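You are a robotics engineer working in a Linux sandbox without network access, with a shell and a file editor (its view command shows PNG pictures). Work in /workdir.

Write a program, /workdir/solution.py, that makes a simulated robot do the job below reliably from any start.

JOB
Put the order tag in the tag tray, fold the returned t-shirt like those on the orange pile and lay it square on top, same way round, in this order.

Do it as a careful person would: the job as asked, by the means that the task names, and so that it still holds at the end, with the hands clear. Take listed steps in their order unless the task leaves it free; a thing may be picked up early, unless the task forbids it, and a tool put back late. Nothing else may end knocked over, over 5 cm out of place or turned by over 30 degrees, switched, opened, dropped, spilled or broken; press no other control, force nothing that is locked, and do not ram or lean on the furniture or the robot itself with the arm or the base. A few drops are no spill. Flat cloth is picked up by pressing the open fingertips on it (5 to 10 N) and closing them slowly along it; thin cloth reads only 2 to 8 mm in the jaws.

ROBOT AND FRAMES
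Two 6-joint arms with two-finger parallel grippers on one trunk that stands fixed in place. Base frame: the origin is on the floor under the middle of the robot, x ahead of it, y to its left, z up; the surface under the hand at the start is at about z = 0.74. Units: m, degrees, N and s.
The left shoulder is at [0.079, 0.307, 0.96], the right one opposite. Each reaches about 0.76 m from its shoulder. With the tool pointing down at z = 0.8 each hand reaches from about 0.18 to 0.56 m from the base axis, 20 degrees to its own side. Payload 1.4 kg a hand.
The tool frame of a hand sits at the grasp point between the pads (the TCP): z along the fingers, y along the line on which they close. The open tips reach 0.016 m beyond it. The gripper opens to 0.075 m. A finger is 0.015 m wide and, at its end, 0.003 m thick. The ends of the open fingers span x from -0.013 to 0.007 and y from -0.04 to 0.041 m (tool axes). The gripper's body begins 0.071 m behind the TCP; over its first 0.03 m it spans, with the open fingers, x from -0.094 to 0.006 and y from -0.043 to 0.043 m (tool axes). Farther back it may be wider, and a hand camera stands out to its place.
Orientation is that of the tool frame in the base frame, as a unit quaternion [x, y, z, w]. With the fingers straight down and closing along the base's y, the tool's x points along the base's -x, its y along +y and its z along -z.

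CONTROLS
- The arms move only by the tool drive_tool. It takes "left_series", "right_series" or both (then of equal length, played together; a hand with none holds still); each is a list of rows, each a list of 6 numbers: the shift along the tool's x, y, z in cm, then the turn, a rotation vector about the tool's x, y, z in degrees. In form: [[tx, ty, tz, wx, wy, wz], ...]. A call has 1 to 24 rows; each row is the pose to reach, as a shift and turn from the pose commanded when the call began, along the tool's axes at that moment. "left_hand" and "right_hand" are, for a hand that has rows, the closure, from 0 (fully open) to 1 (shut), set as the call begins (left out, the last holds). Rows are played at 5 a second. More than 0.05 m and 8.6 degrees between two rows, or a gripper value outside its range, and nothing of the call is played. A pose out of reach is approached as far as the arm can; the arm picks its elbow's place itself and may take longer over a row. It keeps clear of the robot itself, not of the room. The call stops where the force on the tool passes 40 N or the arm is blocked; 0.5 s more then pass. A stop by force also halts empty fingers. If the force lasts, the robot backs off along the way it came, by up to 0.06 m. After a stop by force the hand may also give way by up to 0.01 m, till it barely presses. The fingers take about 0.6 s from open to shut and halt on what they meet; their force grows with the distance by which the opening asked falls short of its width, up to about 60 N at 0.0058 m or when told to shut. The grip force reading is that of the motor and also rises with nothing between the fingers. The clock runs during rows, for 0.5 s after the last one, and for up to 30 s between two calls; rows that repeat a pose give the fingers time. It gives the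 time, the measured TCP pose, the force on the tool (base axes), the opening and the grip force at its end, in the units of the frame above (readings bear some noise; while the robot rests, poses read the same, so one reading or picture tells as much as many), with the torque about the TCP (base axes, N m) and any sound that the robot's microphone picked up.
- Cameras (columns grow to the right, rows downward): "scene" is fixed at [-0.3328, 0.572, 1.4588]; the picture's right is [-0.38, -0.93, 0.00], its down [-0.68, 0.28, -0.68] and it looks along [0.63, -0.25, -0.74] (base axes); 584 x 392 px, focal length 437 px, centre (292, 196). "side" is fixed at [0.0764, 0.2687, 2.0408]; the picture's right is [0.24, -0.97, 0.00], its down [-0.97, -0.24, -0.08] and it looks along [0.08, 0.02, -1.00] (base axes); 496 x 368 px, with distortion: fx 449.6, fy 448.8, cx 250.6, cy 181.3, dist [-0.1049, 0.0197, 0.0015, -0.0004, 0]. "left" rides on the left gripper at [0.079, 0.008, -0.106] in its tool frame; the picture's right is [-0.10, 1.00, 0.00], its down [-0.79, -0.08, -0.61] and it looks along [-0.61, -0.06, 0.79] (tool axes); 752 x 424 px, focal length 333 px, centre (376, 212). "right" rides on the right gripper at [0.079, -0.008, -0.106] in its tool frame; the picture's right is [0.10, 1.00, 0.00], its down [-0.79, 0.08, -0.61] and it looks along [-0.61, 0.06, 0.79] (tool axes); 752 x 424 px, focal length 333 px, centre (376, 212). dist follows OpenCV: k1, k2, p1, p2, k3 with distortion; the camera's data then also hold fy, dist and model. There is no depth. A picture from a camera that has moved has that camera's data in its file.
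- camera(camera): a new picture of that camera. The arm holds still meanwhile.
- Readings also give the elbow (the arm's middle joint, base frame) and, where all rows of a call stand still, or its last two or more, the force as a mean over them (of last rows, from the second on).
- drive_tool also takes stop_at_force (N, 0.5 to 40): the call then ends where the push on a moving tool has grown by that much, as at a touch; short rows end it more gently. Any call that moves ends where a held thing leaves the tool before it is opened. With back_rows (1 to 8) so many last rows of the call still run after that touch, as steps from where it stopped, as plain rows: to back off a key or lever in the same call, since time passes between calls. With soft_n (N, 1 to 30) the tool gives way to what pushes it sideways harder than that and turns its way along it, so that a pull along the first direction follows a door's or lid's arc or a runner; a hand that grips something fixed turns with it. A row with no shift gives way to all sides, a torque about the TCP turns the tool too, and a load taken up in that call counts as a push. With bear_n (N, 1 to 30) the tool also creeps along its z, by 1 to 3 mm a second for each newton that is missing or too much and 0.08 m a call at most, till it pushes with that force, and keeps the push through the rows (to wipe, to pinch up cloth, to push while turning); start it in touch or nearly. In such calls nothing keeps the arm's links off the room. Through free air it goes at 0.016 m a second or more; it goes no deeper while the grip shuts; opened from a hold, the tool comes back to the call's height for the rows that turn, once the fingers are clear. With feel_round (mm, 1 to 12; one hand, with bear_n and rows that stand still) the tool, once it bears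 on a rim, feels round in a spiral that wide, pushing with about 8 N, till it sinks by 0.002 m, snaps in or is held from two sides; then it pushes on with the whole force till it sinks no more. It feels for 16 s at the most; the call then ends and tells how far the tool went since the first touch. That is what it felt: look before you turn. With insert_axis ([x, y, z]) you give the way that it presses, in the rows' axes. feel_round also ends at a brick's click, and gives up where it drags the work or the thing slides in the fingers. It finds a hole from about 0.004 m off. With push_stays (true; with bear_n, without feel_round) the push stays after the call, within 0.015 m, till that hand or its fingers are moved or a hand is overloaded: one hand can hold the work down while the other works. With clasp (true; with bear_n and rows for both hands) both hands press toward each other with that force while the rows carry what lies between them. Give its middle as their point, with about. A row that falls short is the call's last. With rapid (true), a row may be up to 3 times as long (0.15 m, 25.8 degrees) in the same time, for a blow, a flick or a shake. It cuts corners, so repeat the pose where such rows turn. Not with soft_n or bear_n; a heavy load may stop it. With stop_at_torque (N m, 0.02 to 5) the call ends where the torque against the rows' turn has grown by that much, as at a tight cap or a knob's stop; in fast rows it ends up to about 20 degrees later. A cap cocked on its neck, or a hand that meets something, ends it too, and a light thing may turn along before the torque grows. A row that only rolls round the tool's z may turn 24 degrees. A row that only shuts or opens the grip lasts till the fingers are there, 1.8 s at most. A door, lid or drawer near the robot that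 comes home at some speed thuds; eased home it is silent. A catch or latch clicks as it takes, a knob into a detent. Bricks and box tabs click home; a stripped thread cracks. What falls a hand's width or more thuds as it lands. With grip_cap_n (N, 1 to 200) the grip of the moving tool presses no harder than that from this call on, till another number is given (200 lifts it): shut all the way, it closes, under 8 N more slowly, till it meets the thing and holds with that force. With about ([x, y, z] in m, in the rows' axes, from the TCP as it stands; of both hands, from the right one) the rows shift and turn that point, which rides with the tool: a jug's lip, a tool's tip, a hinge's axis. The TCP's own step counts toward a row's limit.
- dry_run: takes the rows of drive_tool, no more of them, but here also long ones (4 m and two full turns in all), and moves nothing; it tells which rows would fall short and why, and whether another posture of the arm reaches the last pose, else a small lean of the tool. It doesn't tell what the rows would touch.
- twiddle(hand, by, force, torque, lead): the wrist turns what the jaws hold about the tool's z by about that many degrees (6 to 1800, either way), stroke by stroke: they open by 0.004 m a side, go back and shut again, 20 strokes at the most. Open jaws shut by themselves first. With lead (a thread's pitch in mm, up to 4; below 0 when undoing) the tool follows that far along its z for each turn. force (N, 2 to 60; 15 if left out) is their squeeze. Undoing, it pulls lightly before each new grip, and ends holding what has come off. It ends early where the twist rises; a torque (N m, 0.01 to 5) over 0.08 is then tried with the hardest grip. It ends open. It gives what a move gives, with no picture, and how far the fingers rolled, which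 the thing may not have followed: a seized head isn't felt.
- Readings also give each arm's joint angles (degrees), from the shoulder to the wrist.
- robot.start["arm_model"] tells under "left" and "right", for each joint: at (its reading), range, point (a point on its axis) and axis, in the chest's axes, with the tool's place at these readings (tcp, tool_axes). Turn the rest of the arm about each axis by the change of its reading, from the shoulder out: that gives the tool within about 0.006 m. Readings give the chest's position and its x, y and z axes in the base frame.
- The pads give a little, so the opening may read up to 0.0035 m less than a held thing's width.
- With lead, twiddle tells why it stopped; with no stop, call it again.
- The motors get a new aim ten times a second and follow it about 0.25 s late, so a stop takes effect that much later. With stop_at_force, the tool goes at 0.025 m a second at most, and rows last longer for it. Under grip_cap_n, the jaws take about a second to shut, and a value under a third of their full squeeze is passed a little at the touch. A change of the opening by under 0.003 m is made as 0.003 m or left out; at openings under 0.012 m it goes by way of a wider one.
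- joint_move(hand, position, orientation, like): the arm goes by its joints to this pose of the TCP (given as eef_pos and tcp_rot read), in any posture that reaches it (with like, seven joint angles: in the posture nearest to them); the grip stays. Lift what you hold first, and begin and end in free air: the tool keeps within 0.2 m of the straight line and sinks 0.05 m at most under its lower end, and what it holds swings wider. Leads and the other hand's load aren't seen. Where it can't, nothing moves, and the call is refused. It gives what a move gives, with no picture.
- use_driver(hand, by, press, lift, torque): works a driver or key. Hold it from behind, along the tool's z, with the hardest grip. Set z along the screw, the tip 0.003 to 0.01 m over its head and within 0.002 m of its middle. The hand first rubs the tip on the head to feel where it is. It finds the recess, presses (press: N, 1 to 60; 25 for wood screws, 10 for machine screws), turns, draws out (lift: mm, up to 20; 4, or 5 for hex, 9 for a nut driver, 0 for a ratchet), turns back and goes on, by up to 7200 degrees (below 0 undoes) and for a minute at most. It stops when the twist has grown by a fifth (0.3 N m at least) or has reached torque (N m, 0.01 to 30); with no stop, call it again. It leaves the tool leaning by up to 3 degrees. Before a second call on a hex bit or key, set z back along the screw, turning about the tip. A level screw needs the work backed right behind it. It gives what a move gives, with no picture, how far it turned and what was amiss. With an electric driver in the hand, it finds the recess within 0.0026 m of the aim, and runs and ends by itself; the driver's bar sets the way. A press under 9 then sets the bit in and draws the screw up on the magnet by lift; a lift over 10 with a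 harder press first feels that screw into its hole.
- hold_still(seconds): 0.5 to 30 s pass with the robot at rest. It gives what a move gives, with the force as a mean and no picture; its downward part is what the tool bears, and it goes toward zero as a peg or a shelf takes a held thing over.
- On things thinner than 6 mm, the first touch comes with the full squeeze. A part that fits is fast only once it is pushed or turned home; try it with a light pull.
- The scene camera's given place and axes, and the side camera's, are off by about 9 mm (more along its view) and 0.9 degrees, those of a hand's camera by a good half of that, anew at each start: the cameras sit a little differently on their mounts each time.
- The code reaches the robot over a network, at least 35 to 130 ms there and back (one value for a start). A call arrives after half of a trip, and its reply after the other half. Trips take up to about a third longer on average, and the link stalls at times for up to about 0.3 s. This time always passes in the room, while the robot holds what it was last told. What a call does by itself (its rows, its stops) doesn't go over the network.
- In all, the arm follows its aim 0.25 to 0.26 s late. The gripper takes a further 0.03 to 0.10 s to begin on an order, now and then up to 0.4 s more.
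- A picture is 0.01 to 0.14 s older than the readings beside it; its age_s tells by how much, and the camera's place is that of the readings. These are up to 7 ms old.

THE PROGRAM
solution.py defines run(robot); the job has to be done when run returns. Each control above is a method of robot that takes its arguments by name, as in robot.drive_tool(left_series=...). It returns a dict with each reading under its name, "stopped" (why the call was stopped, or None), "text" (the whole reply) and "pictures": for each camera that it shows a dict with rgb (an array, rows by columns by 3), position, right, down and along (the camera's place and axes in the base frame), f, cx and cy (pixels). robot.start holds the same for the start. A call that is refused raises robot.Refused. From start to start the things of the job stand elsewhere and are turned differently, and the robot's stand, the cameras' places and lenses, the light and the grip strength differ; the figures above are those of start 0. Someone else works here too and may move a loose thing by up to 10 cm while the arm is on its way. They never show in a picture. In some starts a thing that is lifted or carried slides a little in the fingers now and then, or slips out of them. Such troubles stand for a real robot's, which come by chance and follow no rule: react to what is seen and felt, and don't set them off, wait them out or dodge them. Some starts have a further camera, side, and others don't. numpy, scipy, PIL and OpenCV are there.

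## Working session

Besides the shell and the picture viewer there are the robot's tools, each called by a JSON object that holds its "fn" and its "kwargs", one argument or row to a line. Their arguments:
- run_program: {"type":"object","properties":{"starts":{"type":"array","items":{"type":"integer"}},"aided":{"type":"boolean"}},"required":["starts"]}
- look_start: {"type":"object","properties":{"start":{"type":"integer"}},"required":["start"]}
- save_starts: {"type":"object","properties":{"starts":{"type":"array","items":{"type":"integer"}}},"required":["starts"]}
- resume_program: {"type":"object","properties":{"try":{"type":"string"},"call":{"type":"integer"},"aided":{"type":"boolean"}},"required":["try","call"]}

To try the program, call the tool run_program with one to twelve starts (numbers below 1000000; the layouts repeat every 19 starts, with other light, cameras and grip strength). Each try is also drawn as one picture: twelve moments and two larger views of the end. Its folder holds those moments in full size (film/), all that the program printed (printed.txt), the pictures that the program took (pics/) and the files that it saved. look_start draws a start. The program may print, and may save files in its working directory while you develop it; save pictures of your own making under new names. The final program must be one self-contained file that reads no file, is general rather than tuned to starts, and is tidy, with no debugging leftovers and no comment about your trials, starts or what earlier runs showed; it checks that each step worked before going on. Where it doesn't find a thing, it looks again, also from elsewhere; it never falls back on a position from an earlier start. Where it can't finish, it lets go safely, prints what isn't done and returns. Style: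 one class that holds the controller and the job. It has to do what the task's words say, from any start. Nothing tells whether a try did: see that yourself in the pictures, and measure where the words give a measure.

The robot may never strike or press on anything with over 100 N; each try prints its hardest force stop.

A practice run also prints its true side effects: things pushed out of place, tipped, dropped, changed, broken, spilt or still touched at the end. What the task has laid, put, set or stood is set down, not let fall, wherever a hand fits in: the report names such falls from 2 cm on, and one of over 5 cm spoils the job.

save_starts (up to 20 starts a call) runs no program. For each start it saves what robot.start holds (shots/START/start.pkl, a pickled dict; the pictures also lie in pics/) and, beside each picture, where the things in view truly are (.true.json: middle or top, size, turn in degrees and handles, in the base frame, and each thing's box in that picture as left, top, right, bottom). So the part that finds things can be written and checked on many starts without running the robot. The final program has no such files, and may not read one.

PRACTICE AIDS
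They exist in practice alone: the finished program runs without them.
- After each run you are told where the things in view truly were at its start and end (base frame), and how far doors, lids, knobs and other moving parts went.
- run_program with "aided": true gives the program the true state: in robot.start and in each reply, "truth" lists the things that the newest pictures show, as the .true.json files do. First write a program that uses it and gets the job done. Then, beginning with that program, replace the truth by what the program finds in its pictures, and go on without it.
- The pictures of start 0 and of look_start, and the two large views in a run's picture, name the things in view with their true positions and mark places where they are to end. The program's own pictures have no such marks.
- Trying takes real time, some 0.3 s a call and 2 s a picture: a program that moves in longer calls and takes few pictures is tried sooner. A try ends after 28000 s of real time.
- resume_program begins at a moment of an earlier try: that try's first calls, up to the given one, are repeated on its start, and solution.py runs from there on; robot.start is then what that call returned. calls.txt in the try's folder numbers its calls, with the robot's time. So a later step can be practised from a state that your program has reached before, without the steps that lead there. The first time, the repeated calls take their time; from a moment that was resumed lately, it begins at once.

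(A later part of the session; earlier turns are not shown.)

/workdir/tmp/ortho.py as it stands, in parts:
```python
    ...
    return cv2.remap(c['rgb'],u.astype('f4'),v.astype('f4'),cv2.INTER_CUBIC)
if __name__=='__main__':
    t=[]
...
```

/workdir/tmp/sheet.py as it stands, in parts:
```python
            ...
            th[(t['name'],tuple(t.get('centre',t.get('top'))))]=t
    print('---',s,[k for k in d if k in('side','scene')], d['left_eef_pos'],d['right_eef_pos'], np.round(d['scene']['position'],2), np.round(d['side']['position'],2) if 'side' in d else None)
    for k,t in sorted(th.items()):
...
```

```bash
mkdir -p /workdir/dev; cd /workdir; cat > dev/kin.py <<'E'
import numpy as np
from scipy.spatial.transform import Rotation as Rot, Slerp
BASE = {'left': np.array([0.06, 0.3, 0.96]), 'right': np.array([0.06, -0.3, 0.96])}
DOWN = np.diag([-1., 1., -1.])
def rx(a): c,s=np.cos(a),np.sin(a); return np.array([[1,0,0],[0,c,-s],[0,s,c]])
def ry(a): c,s=np.cos(a),np.sin(a); return np.array([[c,0,s],[0,1,0],[-s,0,c]])
def rz(a): c,s=np.cos(a),np.sin(a); return np.array([[c,-s,0],[s,c,0],[0,0,1]])
def aim(yaw, tilt=0., roll=0.):
    return rz(np.radians(yaw)) @ ry(-np.radians(tilt)) @ rz(np.radians(roll)) @ DOWN
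LIM = np.array([[-140,140],[-88,118],[2,175],[-88,88],[-88,88],[-118,118]],float)
def ik(hand, p, R):
    """canonical joints: yaw, shoulder, elbow, wrist pitch, wrist side, roll (deg) or None"""
    w = np.asarray(p) - 0.044*R[:,0] - 0.1663*R[:,2] - BASE[hand]
    th = np.arctan2(w[1], w[0])
    M = rz(-th) @ R @ DOWN
    b = np.arcsin(np.clip(-M[1,2],-1,1)); a = np.arctan2(M[0,2], M[2,2]); c = np.arctan2(M[1,0], M[1,1])
    r = np.hypot(w[0], w[1]) - 0.02 + 0.074*np.sin(a); z = w[2] + 0.074*np.cos(a)
    L1, L2 = 0.264, np.hypot(0.245, 0.06); d = np.hypot(r, z)
    k = (d*d - L1*L1 - L2*L2)/(2*L1*L2)
    if abs(k) > 1: return None
    e = np.arccos(k)
    q2 = np.arctan2(r, z) - np.arctan2(L2*np.sin(e), L1+L2*np.cos(e))
    q3 = e + np.arctan2(0.06, 0.245)
    return np.degrees([th, q2, q3, a+np.pi-q2-q3, b, c])
def canon(hand, q):
    q=np.asarray(q,float); s = -1 if hand=='left' else 1
    return np.array([s*q[0], q[1], q[3], q[4], -s*(q[5]-90), -s*q[6]])
def fk(hand, q):
    t=np.radians(q); R=rz(t[0]); p=BASE[hand]+R@[0.02,0,0]
    R=R@ry(t[1]); p=p+R@[0,0,0.264]
    R=R@ry(t[2]-np.pi/2); p=p+R@[0.245,0,0.06]
    R=R@ry(t[3]-np.pi/2); p=p+R@[0,0,-0.074]
    R=R@rx(t[4])@rz(t[5]); p=p+R@[-0.044,0,-0.1663]
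    return p, R@DOWN
def ok(hand,p,R,m=3):
    q=ik(hand,p,R)
    return q is not None and (q>LIM[:,0]+m).all() and (q<LIM[:,1]-m).all() and q[2]>28
E
cat > dev/base.py <<'E'
import pickle, time, cv2
class Bot:
    def __init__(s, robot):
        s.r=robot; s.last=robot.start; s.n=0; s.log=[]
        s.cmd={h:s.pose(h) for h in BASE}
    def pose(s,h):
        return np.array(s.last[h+'_eef_pos']), Rot.from_quat(s.last[h+'_tcp_rot']).as_matrix()
    def call(s,name,show=False,**k):
        t=time.time(); r=getattr(s.r,name)(**k)
        if 'left_eef_pos' in r: s.last=r
        s.n+=1
        s.log.append((name,k,{a:b for a,b in r.items() if a!='pictures'},{h:s.cmd[h] for h in BASE}))
        if show: print(r['text'])
        if r.get('stopped'): print('   STOP',r['stopped'])
        return r
    def rep(s,h,tag=''):
        p,R=s.pose(h); c=s.cmd[h]
        print(f"[{s.n}] t={s.last['time_s']:.1f} {tag} {h} p={np.round(p,4)} err={np.round((p-c[0])*1000,1)} rot={np.round(Rot.from_matrix(R@c[1].T).as_rotvec(degrees=True),1)} F={s.last[h+'_wrist_force']} w={s.last[h+'_grip_width']} g={s.last[h+'_finger_force']}")
    def path(s,h,way,v,w):
        p,R=s.cmd[h]; out=[]
        for p1,R1 in way:
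            p1=p if p1 is None else np.array(p1,float); R1=R if R1 is None else R1
            rv=Rot.from_matrix(R.T@R1).as_rotvec()
            n=int(np.ceil(max(np.linalg.norm(p1-p)/(v/5),np.degrees(np.linalg.norm(rv))/(w/5),1e-6)))
            out+=[(p+(p1-p)*i/n,R@Rot.from_rotvec(rv*i/n).as_matrix()) for i in range(1,n+1)]
            p,R=p1,R1
        return out
    def play(s,paths,grip={},**k):
        n=max(map(len,paths.values()))
        paths={h:P+[P[-1]]*(n-len(P)) for h,P in paths.items()}
        for i in range(0,n,24):
            a=dict(k)
            for h,P in paths.items():
                p,R=s.cmd[h]
                a[h+'_series']=[[*(R.T@(q-p)*100).tolist(),*Rot.from_matrix(R.T@Q).as_rotvec(degrees=True).tolist()] for q,Q in P[i:i+24]]
                if h in grip: a[h+'_hand']=grip[h]
                s.cmd[h]=P[i:i+24][-1]
            r=s.call('drive_tool',**a)
            if r['stopped']:
                for h in paths: s.cmd[h]=s.pose(h)
                break
        return r
    def go(s,h,*way,v=0.2,w=40,grip=None,**k):
        return s.play({h:s.path(h,way,v,w)},{} if grip is None else {h:grip},**k)
    def still(s,h,n,grip=None,**k):
        return s.play({h:[s.cmd[h]]*n},{} if grip is None else {h:grip},**k)
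    def pic(s,c,tag=''):
        r=s.call('camera',camera=c); p=r['pictures'][c]
        pickle.dump((p,{a:b for a,b in s.last.items() if a!='pictures'},r.get('truth')),open(f'p{s.n:03d}_{c}{tag}.pkl','wb'))
        return p
    def save(s):
        pickle.dump(s.log,open('log.pkl','wb'))
E
cat > dev/e1.py <<'E'
def run(robot):
    b=Bot(robot); T=robot.start['truth']; print(T)
    th=T['things'] if isinstance(T,dict) else T
    sh=[t for t in th if t['name'].startswith('returned')][0]
    t0=time.time()
    r=b.call('dry_run',show=True,right_series=[[0,0,0,0,0,0],[-60,0,0,0,0,0]])
    b.go('left',([0.25,0.45,1.05],aim(20,10))); b.rep('left')
    print(b.last['text'], list(b.last['pictures']))
    c=np.array(sh['own_corners'][3]); m=np.array(sh['centre']); u=(m-c)[:2]; u/=np.linalg.norm(u)
    g=c[:2]+0.025*u; print('grasp',g)
    b.go('right',([0.35,-0.2,1.0],aim(10,0))); b.rep('right'); b.pic('right')
    yaw=np.degrees(np.arctan2(g[1]+0.3,g[0]-0.06))
    b.go('right',([*g,0.84],aim(yaw,15)),grip=0.4); b.rep('right'); b.pic('right')
    b.go('right',([*g,0.775],None),v=0.1); b.rep('right'); b.pic('right')
    b.still('right',10,bear_n=6); b.rep('right','bear'); print(b.last['text'])
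    b.still('right',10,grip=1,bear_n=6,grip_cap_n=40); b.rep('right','shut'); print(b.last['text']); b.pic('right')
    b.cmd['right']=b.pose('right')
    b.go('right',([*g,0.9],None),v=0.15); b.rep('right');b.pic('right');b.pic('scene')
    b.go('right',([0.5,-0.2,1.38],aim(10,90))); b.rep('right')
    b.go('left',([0.3,0.25,1.05],aim(-60,60))); b.rep('left')
    for c in('left','right','scene','side'): b.pic(c)
    print(b.log[-1][2].get('truth'))
    b.go('right',([0.68,-0.25,1.2],aim(5,75)),([0.4,-0.2,0.85],aim(5,20)),([0.33,-0.2,0.78],aim(5,0))); b.rep('right')
    b.still('right',4,grip=0)
    b.go('right',([0.3,-0.2,1.0],aim(5,0)))
    for c in('left','right','scene','side'): b.pic(c)
    print(b.log[-1][2].get('truth'))
    print('real',time.time()-t0); b.save()
E
cat dev/kin.py dev/base.py dev/e1.py > solution.py
python3 - <<'E'
import sys; sys.path.insert(0,'dev')
from kin import *
import pickle
d=pickle.load(open('shots/0/start.pkl','rb'))
for h in BASE:
    R=Rot.from_quat(d[h+'_tcp_rot']).as_matrix()
    print(ik(h,d[h+'_eef_pos'],R),canon(h,d[h+'_joint angles']),fk(h,canon(h,d[h+'_joint angles']))[0],d[h+'_eef_pos'])
for t in(-30,-15,0,10,20,30,40,50,60,75,90):
    print(t,[ (z,(lambda a:(round(min(a),2),round(max(a),2)) if a else None)([r for r in np.arange(0,0.8,0.01) if ok('right',[0.06+r,-0.3,z],aim(0,t))])) for z in(0.755,0.85,0.95,1.05,1.15,1.25,1.35,1.45)].__repr__().replace('np.float64',''))
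E
```

```text
[ 21.29720006  14.62339384  89.71949736  75.46658793   0.1713395
 -21.64125858] [ 21.4  14.6  89.7  75.5   0.1 -21.6] [0.33209402 0.42434109 0.97268859] [0.3323, 0.4241, 0.9725]
[ 52.74799377  34.7870035   60.59789693  84.40618526  -0.27300988
 -52.40372239] [ 52.7  34.8  60.5  84.5  -0.2 -52.5] [0.27158487 0.03439088 0.97338321] [0.2715, 0.0344, 0.973]
-30 [(0.755, ((0.0), (0.35))), (0.85, ((0.0), (0.3))), (0.95, None), (1.05, None), (1.15, None), (1.25, None), (1.35, None), (1.45, None)]
-15 [(0.755, ((0.02), (0.42))), (0.85, ((0.0), (0.39))), (0.95, ((0.06), (0.28))), (1.05, None), (1.15, None), (1.25, None), (1.35, None), (1.45, None)]
0 [(0.755, ((0.07), (0.48))), (0.85, ((0.0), (0.47))), (0.95, ((0.05), (0.4))), (1.05, None), (1.15, None), (1.25, None), (1.35, None), (1.45, None)]
10 [(0.755, ((0.11), (0.52))), (0.85, ((0.0), (0.51))), (0.95, ((0.05), (0.47))), (1.05, ((0.19), (0.33))), (1.15, None), (1.25, None), (1.35, None), (1.45, None)]
20 [(0.755, ((0.16), (0.57))), (0.85, ((0.03), (0.55))), (0.95, ((0.05), (0.51))), (1.05, ((0.13), (0.44))), (1.15, None), (1.25, None), (1.35, None), (1.45, None)]
30 [(0.755, ((0.2), (0.61))), (0.85, ((0.08), (0.6))), (0.95, ((0.05), (0.56))), (1.05, ((0.1), (0.5))), (1.15, ((0.27), (0.32))), (1.25, None), (1.35, None), (1.45, None)]
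40 [(0.755, ((0.24), (0.65))), (0.85, ((0.12), (0.64))), (0.95, ((0.08), (0.61))), (1.05, ((0.08), (0.55))), (1.15, ((0.16), (0.45))), (1.25, None), (1.35, None), (1.45, None)]
50 [(0.755, ((0.28), (0.68))), (0.85, ((0.24), (0.68))), (0.95, ((0.12), (0.65))), (1.05, ((0.1), (0.6))), (1.15, ((0.1), (0.52))), (1.25, ((0.28), (0.33))), (1.35, None), (1.45, None)]
60 [(0.755, ((0.33), (0.71))), (0.85, ((0.3), (0.71))), (0.95, ((0.17), (0.69))), (1.05, ((0.13), (0.65))), (1.15, ((0.13), (0.58))), (1.25, ((0.15), (0.45))), (1.35, None), (1.45, None)]
75 [(0.755, ((0.48), (0.74))), (0.85, ((0.36), (0.75))), (0.95, ((0.27), (0.74))), (1.05, ((0.17), (0.71))), (1.15, ((0.15), (0.65))), (1.25, ((0.15), (0.56))), (1.35, ((0.17), (0.37))), (1.45, None)]
90 [(0.755, ((0.6), (0.74))), (0.85, ((0.55), (0.76))), (0.95, ((0.36), (0.77))), (1.05, ((0.23), (0.75))), (1.15, ((0.17), (0.71))), (1.25, ((0.17), (0.64))), (1.35, ((0.17), (0.53))), (1.45, None)]
```

{"fn": "run_program", "kwargs": {
  "starts": [4],
  "aided": true
}}

```text
start 4: the program ran to its end; ended at 32 s after 27 calls; force stops 0; side effects: none; picture: runs/002_start4/film.png
truly, at the start (base frame, m): order tag middle [0.39, 0.147, 0.749], turned 71.0 degrees; tray top [0.52, 0.24, 0.744], turned -90.0 degrees; returned t-shirt middle [0.519, -0.112, 0.762], its own corners (two of the hem, then the upper outer ends) [[0.477, -0.148, 0.743], [0.522, -0.106, 0.742], [0.567, -0.164, 0.741], [0.447, -0.013, 0.742]], the middle of its top edge [0.554, -0.067, 0.742], 22% lying open; tag tray middle [0.52, 0.24, 0.757], turned -90.0 degrees
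truly, at the end (base frame, m): order tag middle [0.39, 0.147, 0.749], turned 71.0 degrees; tray top [0.52, 0.24, 0.744], turned -90.0 degrees; returned t-shirt middle [0.452, -0.21, 0.76], its own corners (two of the hem, then the upper outer ends) [[0.434, -0.215, 0.742], [0.537, -0.225, 0.746], [0.632, -0.289, 0.749], [0.397, -0.19, 0.741]], the middle of its top edge [0.538, -0.186, 0.745], 29% lying open; tag tray middle [0.52, 0.24, 0.757], turned -90.0 degrees; folded orange t-shirt middle [0.552, -0.478, 0.792], turned -108.0 degrees; folded orange t-shirt middle [0.552, -0.488, 0.771], turned -107.0 degrees
joint angles: [33.4, 54.9, 0.0, 72.1, 38.6, 90.6, -0.4]
right_elbow: [0.257, -0.1701, 1.1119]
right joints allow a turn about the tool's z of: [120.0, -120.0]
chest position: [-0.0002, -0.0, 0.96]
chest axes: [[1.0, 0.0, 0.0001], [0.0, 1.0, 0.0], [-0.0001, 0.0, 1.0]]
[12] t=16.0  right p=[ 0.4615 -0.0341  0.8927] err=[-0.2 -0.9 -7.3] rot=[ 0.4 -0.  -0.1] F=[4.0, 2.5, 0.8] w=0.0059 g=32.8
[15] t=19.4  right p=[ 0.5007 -0.2014  1.3707] err=[ 0.7 -1.4 -9.3] rot=[0.3 0.8 0.1] F=[-1.7, 0.3, -3.3] w=0.0057 g=31.8
[16] t=22.4  left p=[0.2988 0.2505 1.0492] err=[-1.2  0.5 -0.8] rot=[0.1 0.7 0.4] F=[0.1, 0.1, 0.6] w=0.075 g=0.0
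[{'name': 'order tag', 'centre': [0.39, 0.147, 0.749], 'size': [0.04, 0.062, 0.018], 'yaw': 71.0, 'tilt': 0, 'foot_top_z': [0.74, 0.758]}, {'name': 'tray', 'top': [0.52, 0.24, 0.744], 'size': [0.144, 0.134], 'yaw': -90.0}, {'name': 'returned t-shirt', 'centre': [0.549, -0.2, 1.255], 'corners': [[0.466, -0.225, 1.207], [0.56, -0.297, 1.16], [0.633, -0.178, 1.132], [0.572, -0.106, 1.193]], 'top_z': 1.394, 'own_corners': [[0.523, -0.217, 1.219], [0.541, -0.182, 1.16], [0.58, -0.252, 1.088], [0.476, -0.219, 1.194]], 'lies_open': 0.13, 'neck': [0.575, -0.151, 1.161]}, {'name': 'tag tray', 'centre': [0.52, 0.24, 0.757], 'size': [0.15, 0.14, 0.035], 'yaw': -90.0, 'tilt': 0, 'foot_top_z': [0.74, 0.775]}]
[21] t=27.8  right p=[ 0.3355 -0.1987  0.7722] err=[ 5.5  1.3 -7.8] rot=[ 1.  -1.8  0.3] F=[1.0, -1.2, 5.0] w=0.0055 g=30.6
[{'name': 'order tag', 'centre': [0.39, 0.147, 0.749], 'size': [0.04, 0.062, 0.018], 'yaw': 71.0, 'tilt': 0, 'foot_top_z': [0.74, 0.758]}, {'name': 'tray', 'top': [0.52, 0.24, 0.744], 'size': [0.144, 0.134], 'yaw': -90.0}, {'name': 'returned t-shirt', 'centre': [0.452, -0.21, 0.76], 'corners': [[0.311, -0.177, 0.744], [0.326, -0.239, 0.754], [0.633, -0.299, 0.748], [0.543, -0.123, 0.757]], 'top_z': 0.803, 'own_corners': [[0.434, -0.215, 0.742], [0.537, -0.225, 0.746], [0.632, -0.289, 0.749], [0.397, -0.19, 0.741]], 'lies_open': 0.29, 'neck': [0.538, -0.186, 0.745]}, {'name': 'tag tray', 'centre': [0.52, 0.24, 0.757], 'size': [0.15, 0.14, 0.035], 'yaw': -90.0, 'tilt': 0, 'foot_top_z': [0.74, 0.775]}, {'name': 'folded orange t-shirt', 'centre': [0.552, -0.478, 0.792], 'size': [0.189, 0.229, 0.021], 'yaw': -108.0, 'tilt': 0, 'foot_top_z': [0.782, 0.802]}, {'name': 'folded orange t-shirt', 'centre': [0.552, -0.488, 0.771], 'size': [0.189, 0.229, 0.021], 'yaw':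 -107.0, 'tilt': 0, 'foot_top_z': [0.758, 0.783]}]
real 120.494393825531
```

```bash
cd /workdir/runs/002_start4; ls . pics film; cat calls.txt | cut -c1-150; grep -v "^left_\|^chest" printed.txt | cut -c1-400 | head -70
```

```text
.:
calls.txt
film
film.png
log.pkl
p004_right.pkl
p006_right.pkl
p008_right.pkl
p011_right.pkl
p013_right.pkl
p014_scene.pkl
p017_left.pkl
p018_right.pkl
p019_scene.pkl
p020_side.pkl
p024_left.pkl
p025_right.pkl
p026_scene.pkl
p027_side.pkl
pics
printed.txt
solution.py

film:
00_0s.png
01_6s.png
02_6s.png
03_14s.png
04_16s.png
05_22s.png
06_22s.png
07_23s.png
08_28s.png
09_32s.png
10_32s.png
11_32s.png

pics:
000_left.json
000_left.png
000_right.json
000_right.png
000_scene.json
000_scene.png
000_side.json
000_side.png
004_right.json
004_right.png
007_right.json
007_right.png
009_right.json
009_right.png
013_right.json
013_right.png
015_right.json
015_right.png
016_scene.json
016_scene.png
020_left.json
020_left.png
021_right.json
021_right.png
022_scene.json
022_scene.png
023_side.json
023_side.png
028_left.json
028_left.png
029_right.json
029_right.png
030_scene.json
030_scene.png
031_side.json
031_side.png
1 0.1 s dry_run
2 2.5 s drive_tool
3 3.9 s drive_tool
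4 4.0 s camera
5 6.1 s drive_tool
6 6.2 s camera
7 7.6 s drive_tool
8 7.7 s camera
9 10.3 s drive_tool
10 14.1 s drive_tool
11 14.2 s camera
12 16.0 s drive_tool
13 16.1 s camera
14 16.2 s camera
15 19.4 s drive_tool
16 22.4 s drive_tool
17 22.5 s camera
18 22.6 s camera
19 22.7 s camera
20 22.8 s camera
21 27.8 s drive_tool
22 30.0 s drive_tool
23 31.8 s drive_tool
24 31.9 s camera
25 32.0 s camera
26 32.1 s camera
27 32.2 s camera
[{'name': 'order tag', 'centre': [0.39, 0.147, 0.749], 'size': [0.04, 0.062, 0.018], 'yaw': 71.0, 'tilt': 0, 'foot_top_z': [0.74, 0.758]}, {'name': 'tray', 'top': [0.52, 0.24, 0.744], 'size': [0.144, 0.134], 'yaw': -90.0}, {'name': 'returned t-shirt', 'centre': [0.519, -0.112, 0.762], 'corners': [[0.417, -0.158, 0.755], [0.547, -0.203, 0.757], [0.614, -0.054, 0.751], [0.435, -0.015, 0.746]], 'top_
right hand would fall short: row 2 (row 2: joint 4 at its end (1 is at the shoulder); short by 0.561 m and 0.0 degrees; no clear posture reaches the last pose from here)
[2] t=2.5  left p=[0.2466 0.4477 1.0488] err=[-3.4 -2.3 -1.2] rot=[0.4 0.2 0. ] F=[-1.7, -1.9, -1.0] w=0.075 g=0.0
time_s: 2.5
right_eef_pos: [0.2631, -0.0761, 1.0195]
right_tcp_rot: [-0.002, 1.0, 0.001, 0.002]
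right_wrist_force: [-0.3, -0.5, -0.1]
right_wrist_torque: [-0.02, 0.02, -0.01]
right_grip_width: 0.075
right_finger_force: 0.0
right_joint angles: [42.2, 14.1, 0.0, 79.7, 86.0, 90.1, 42.0]
right_elbow: [0.1221, -0.2428, 1.2161]
left joints allow a turn about the tool's z of: [100.0, -140.0]
grasp [ 0.46170429 -0.0332184 ]
[3] t=3.9  right p=[ 0.3504 -0.2019  0.9999] err=[ 0.4 -1.9 -0.1] rot=[-0.2 -0.2 -0.1] F=[-0.7, -0.5, -0.2] w=0.075 g=0.1
[5] t=6.1  right p=[ 0.4639 -0.0317  0.8432] err=[2.2 1.5 3.2] rot=[-0.1 -0.  -0.2] F=[-3.0, -1.9, -0.3] w=0.045 g=0.1
[7] t=7.6  right p=[ 0.4638 -0.0342  0.7784] err=[ 2.1 -1.   3.4] rot=[-0.1 -0.  -0.1] F=[-0.8, -0.5, 1.7] w=0.045 g=0.1
[9] t=10.3 bear right p=[ 0.4651 -0.0337  0.7685] err=[ 3.4 -0.5 -6.5] rot=[-0.3  0.3 -0.1] F=[-2.8, -1.6, 7.6] w=0.045 g=0.0
time_s: 10.3
right_eef_pos: [0.4651, -0.0337, 0.7685]
right_tcp_rot: [-0.286, 0.95, 0.036, 0.122]
right_wrist_force: [-2.8, -1.6, 7.6]
right_mean force: [-3.1, -1.25, 4.5]
right_wrist_torque: [-0.1, -0.05, -0.04]
right_grip_width: 0.045
right_finger_force: 0.0
right_joint angles: [33.4, 54.7, 0.0, 72.6, 38.1, 90.1, -0.1]
right_elbow: [0.2569, -0.171, 1.1131]
right joints allow a turn about the tool's z of: [120.0, -120.0]
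[10] t=14.1 shut right p=[ 0.4663 -0.0351  0.7683] err=[ 4.6 -1.9 -6.7] rot=[-0.8  0.1  0.1] F=[-2.0, -1.1, 6.8] w=0.0061 g=33.5
time_s: 14.1
right_eef_pos: [0.4663, -0.0351, 0.7683]
right_tcp_rot: [-0.288, 0.949, 0.031, 0.122]
right_wrist_force: [-2.0, -1.1, 6.8]
right_mean force: [-0.95, -1.01, 7.39]
right_wrist_torque: [-0.04, -0.01, 0.0]
right_grip_width: 0.0061
right_finger_force: 33.5
right_joint angles: [33.4, 54.9, 0.0, 72.1, 38.6, 90.6, -0.4]
right_elbow: [0.257, -0.1701, 1.1119]
right joints allow a turn about the tool's z of: [120.0, -120.0]
[12] t=16.0  right p=[ 0.4615 -0.0341  0.8927] err=[-0.2 -0.9 -7.3] rot=[ 0.4 -0.  -0.1] F=[4.0, 2.5, 0.8] w=0.0059 g=32.8
[15] t=19.4  right p=[ 0.5007 -0.2014  1.3707] err=[ 0.7 -1.4 -9.3] rot=[0.3 0.8 0.1] F=[-1.7, 0.3, -3.3] w=0.0057 g=31.8
[16] t=22.4  left p=[0.2988 0.2505 1.0492] err=[-1.2  0.5 -0.8] rot=[0.1 0.7 0.4] F=[0.1, 0.1, 0.6] w=0.075 g=0.0
[{'name': 'order tag', 'centre': [0.39, 0.147, 0.749], 'size': [0.04, 0.062, 0.018], 'yaw': 71.0, 'tilt': 0, 'foot_top_z': [0.74, 0.758]}, {'name': 'tray', 'top': [0.52, 0.24, 0.744], 'size': [0.144, 0.134], 'yaw': -90.0}, {'name': 'returned t-shirt', 'centre': [0.549, -0.2, 1.255], 'corners': [[0.466, -0.225, 1.207], [0.56, -0.297, 1.16], [0.633, -0.178, 1.132], [0.572, -0.106, 1.193]], 'top_z': 
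[21] t=27.8  right p=[ 0.3355 -0.1987  0.7722] err=[ 5.5  1.3 -7.8] rot=[ 1.  -1.8  0.3] F=[1.0, -1.2, 5.0] w=0.0055 g=30.6
[{'name': 'order tag', 'centre': [0.39, 0.147, 0.749], 'size': [0.04, 0.062, 0.018], 'yaw': 71.0, 'tilt': 0, 'foot_top_z': [0.74, 0.758]}, {'name': 'tray', 'top': [0.52, 0.24, 0.744], 'size': [0.144, 0.134], 'yaw': -90.0}, {'name': 'returned t-shirt', 'centre': [0.452, -0.21, 0.76], 'corners': [[0.311, -0.177, 0.744], [0.326, -0.239, 0.754], [0.633, -0.299, 0.748], [0.543, -0.123, 0.757]], 'top_z'
real 120.494393825531
```

View /workdir/runs/002_start4/film.png

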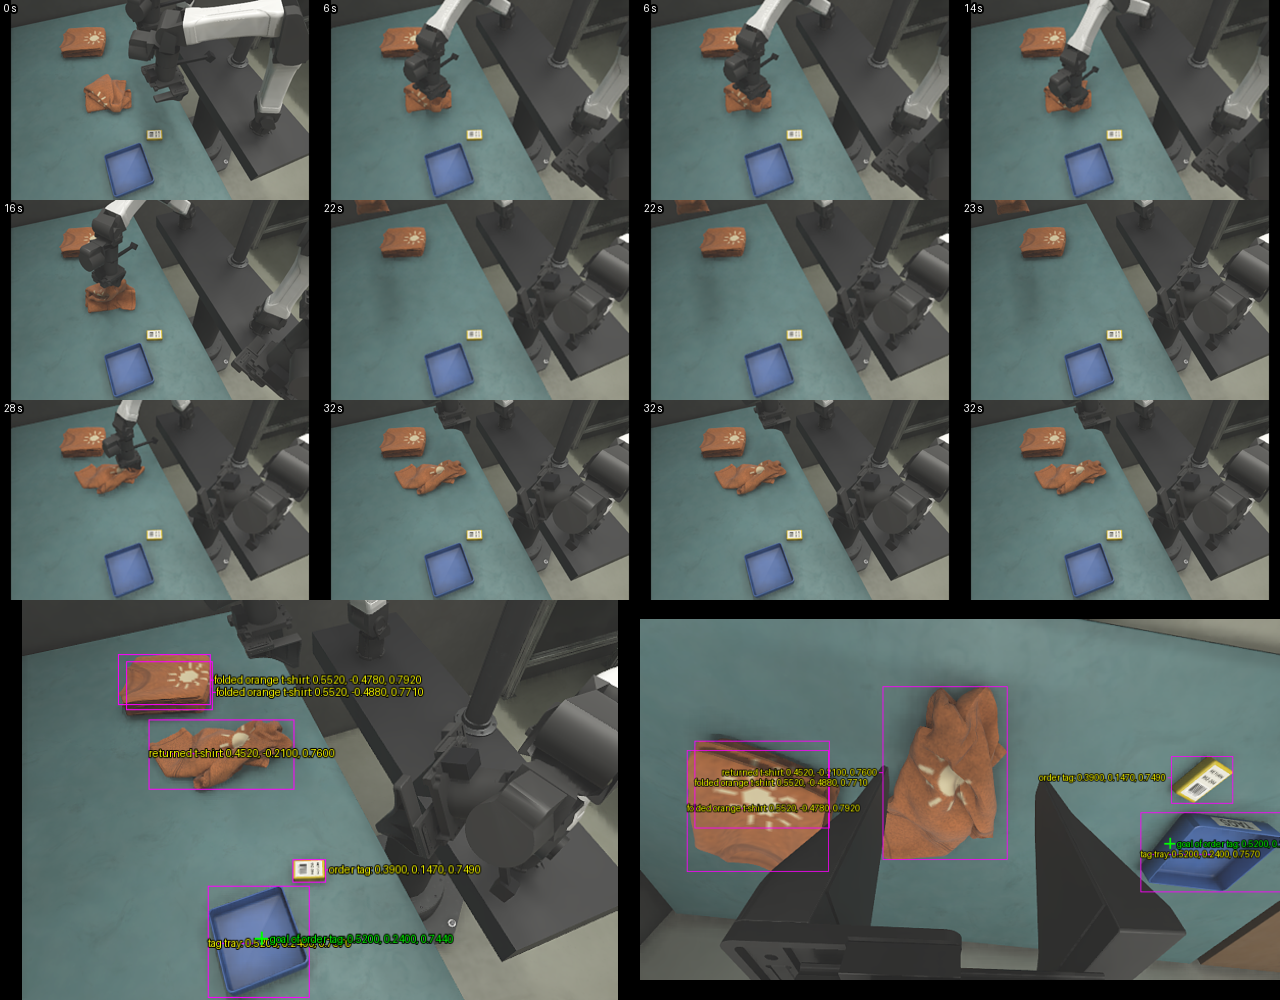

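```bash
cd /workdir; cat > dev/mont.py <<'E'
import sys,cv2,numpy as np,glob,os
def fit(im,w,h):
    s=min(w/im.shape[1],h/im.shape[0]); im=cv2.resize(im,None,fx=s,fy=s,interpolation=cv2.INTER_AREA)
    o=np.zeros((h,w,3),np.uint8); o[:im.shape[0],:im.shape[1]]=im; return o
def mont(fs,cols,w,h,out='/workdir/tmp/m.png'):
    T=[]
    for f in fs:
        t=fit(cv2.imread(f),w,h); cv2.putText(t,os.path.basename(f)[:-4],(3,14),0,0.5,(0,255,255),1); T.append(t)
    while len(T)%cols: T.append(0*T[0])
    cv2.imwrite(out,np.vstack([np.hstack(T[i:i+cols]) for i in range(0,len(T),cols)]))
if __name__=='__main__':
    cols,w,h=map(int,sys.argv[1:4]); mont(sys.argv[4:],cols,w,h)
E
cd runs/002_start4/pics; python3 /workdir/dev/mont.py 3 600 338 00[479]_right.png 01[35]_right.png 020_left.png 021_right.png 023_side.png 031_side.png
```

```text
(no output)
```

View /workdir/tmp/m.png

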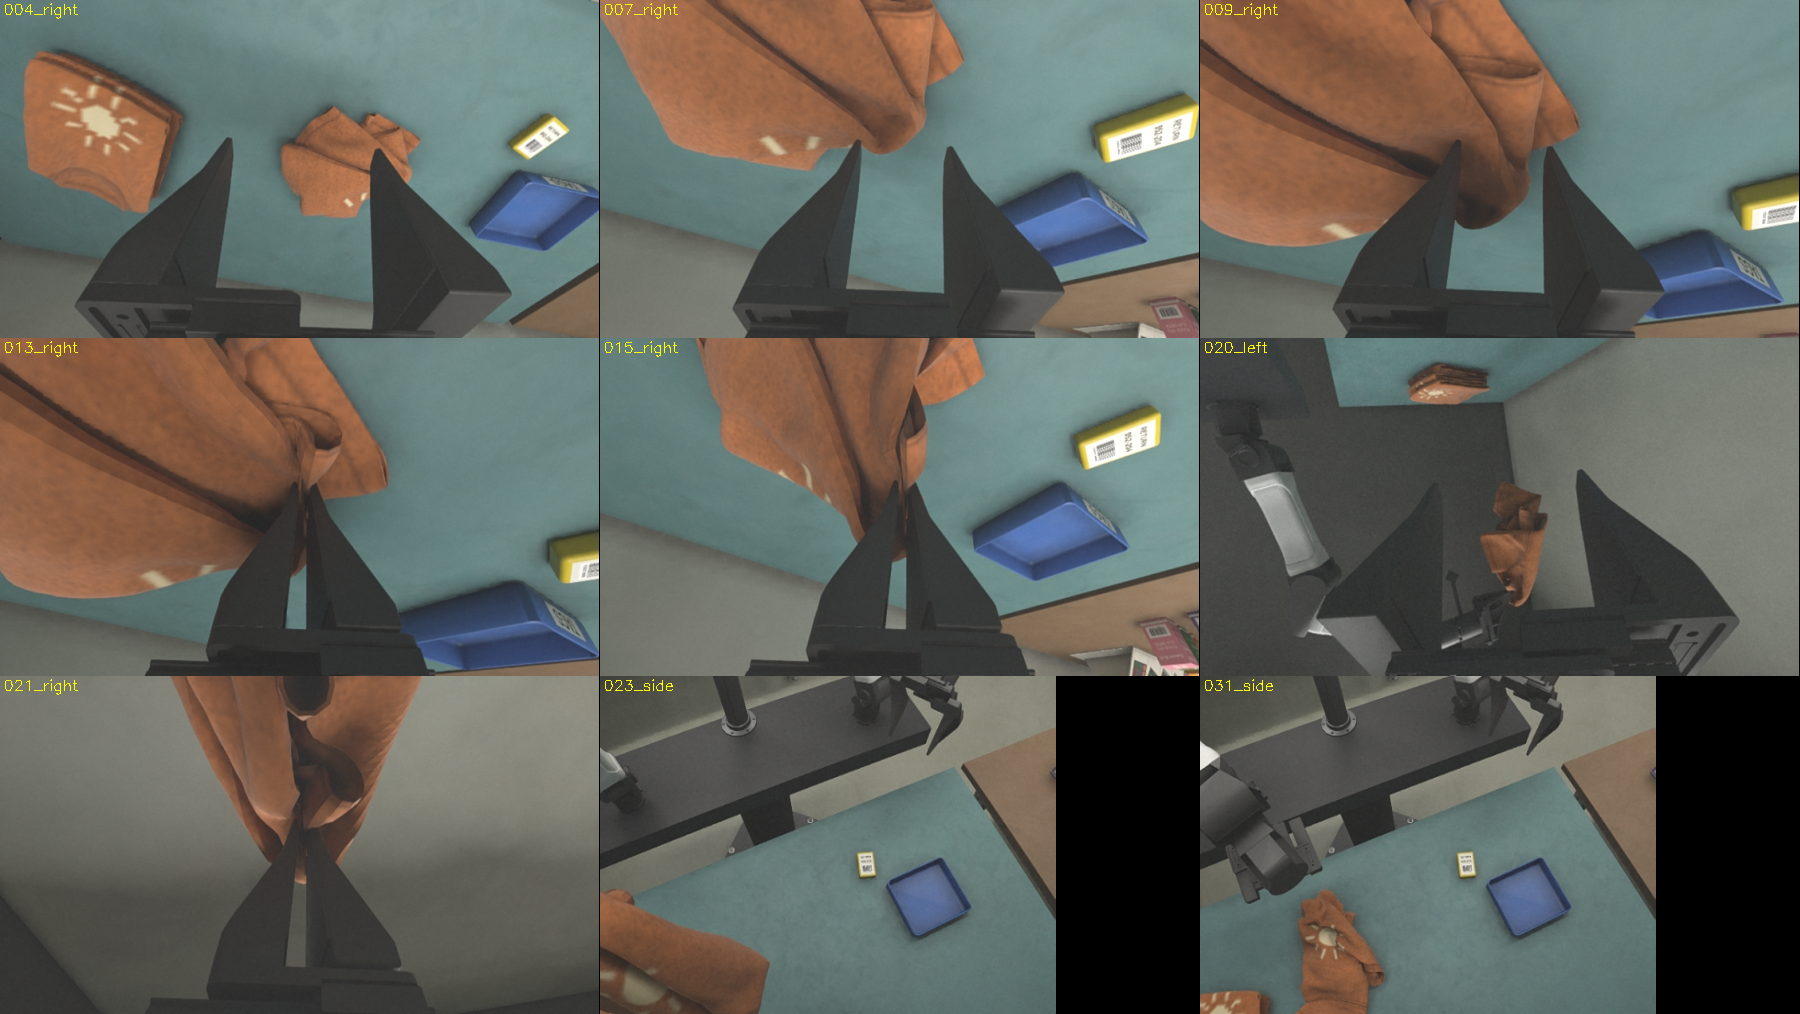

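```bash
cd /workdir; cat > dev/e2.py <<'E'
def run(robot):
    b=Bot(robot); t0=time.time(); print('t0',t0)
    rng=np.random.default_rng(1)
    b.pic('scene'); b.pic('side')
    park={'left':([0.25,0.5,1.05],aim(45,15)),'right':([0.25,-0.5,1.05],aim(-45,15))}
    b.play({h:b.path(h,[park[h]],0.24,40) for h in park})
    b.pic('scene'); b.pic('side')
    for h,n in(('right',14),('left',6)):
        k=0
        while k<n:
            tgt=np.array([rng.uniform(0.4,0.6),rng.uniform(-0.25,0.1),0.74])
            z=rng.uniform(0.9,1.2); tilt=rng.uniform(-10,35); yaw=rng.uniform(-60,60)+(25 if h=='right' else -45)
            R=aim(yaw,tilt); a=np.radians(tilt+22)
            cam=tgt+np.array([-np.cos(np.radians(yaw))*np.tan(a),-np.sin(np.radians(yaw))*np.tan(a),1])*(z+0.09-0.74)
            p=cam-R@[0.079,0,-0.106]
            if not ok(h,p,R) or p[0]<0.27: continue
            if not all(ok(h,*x) for x in b.path(h,[(p,R)],0.24,40)): continue
            k+=1
            b.go(h,(p,R),v=0.24,w=42); b.rep(h); b.pic(h)
        b.go(h,park[h],v=0.24,w=42)
    print('real',time.time()-t0); b.save()
E
cat dev/kin.py dev/base.py dev/e2.py > solution.py
```

```text
(no output)
```

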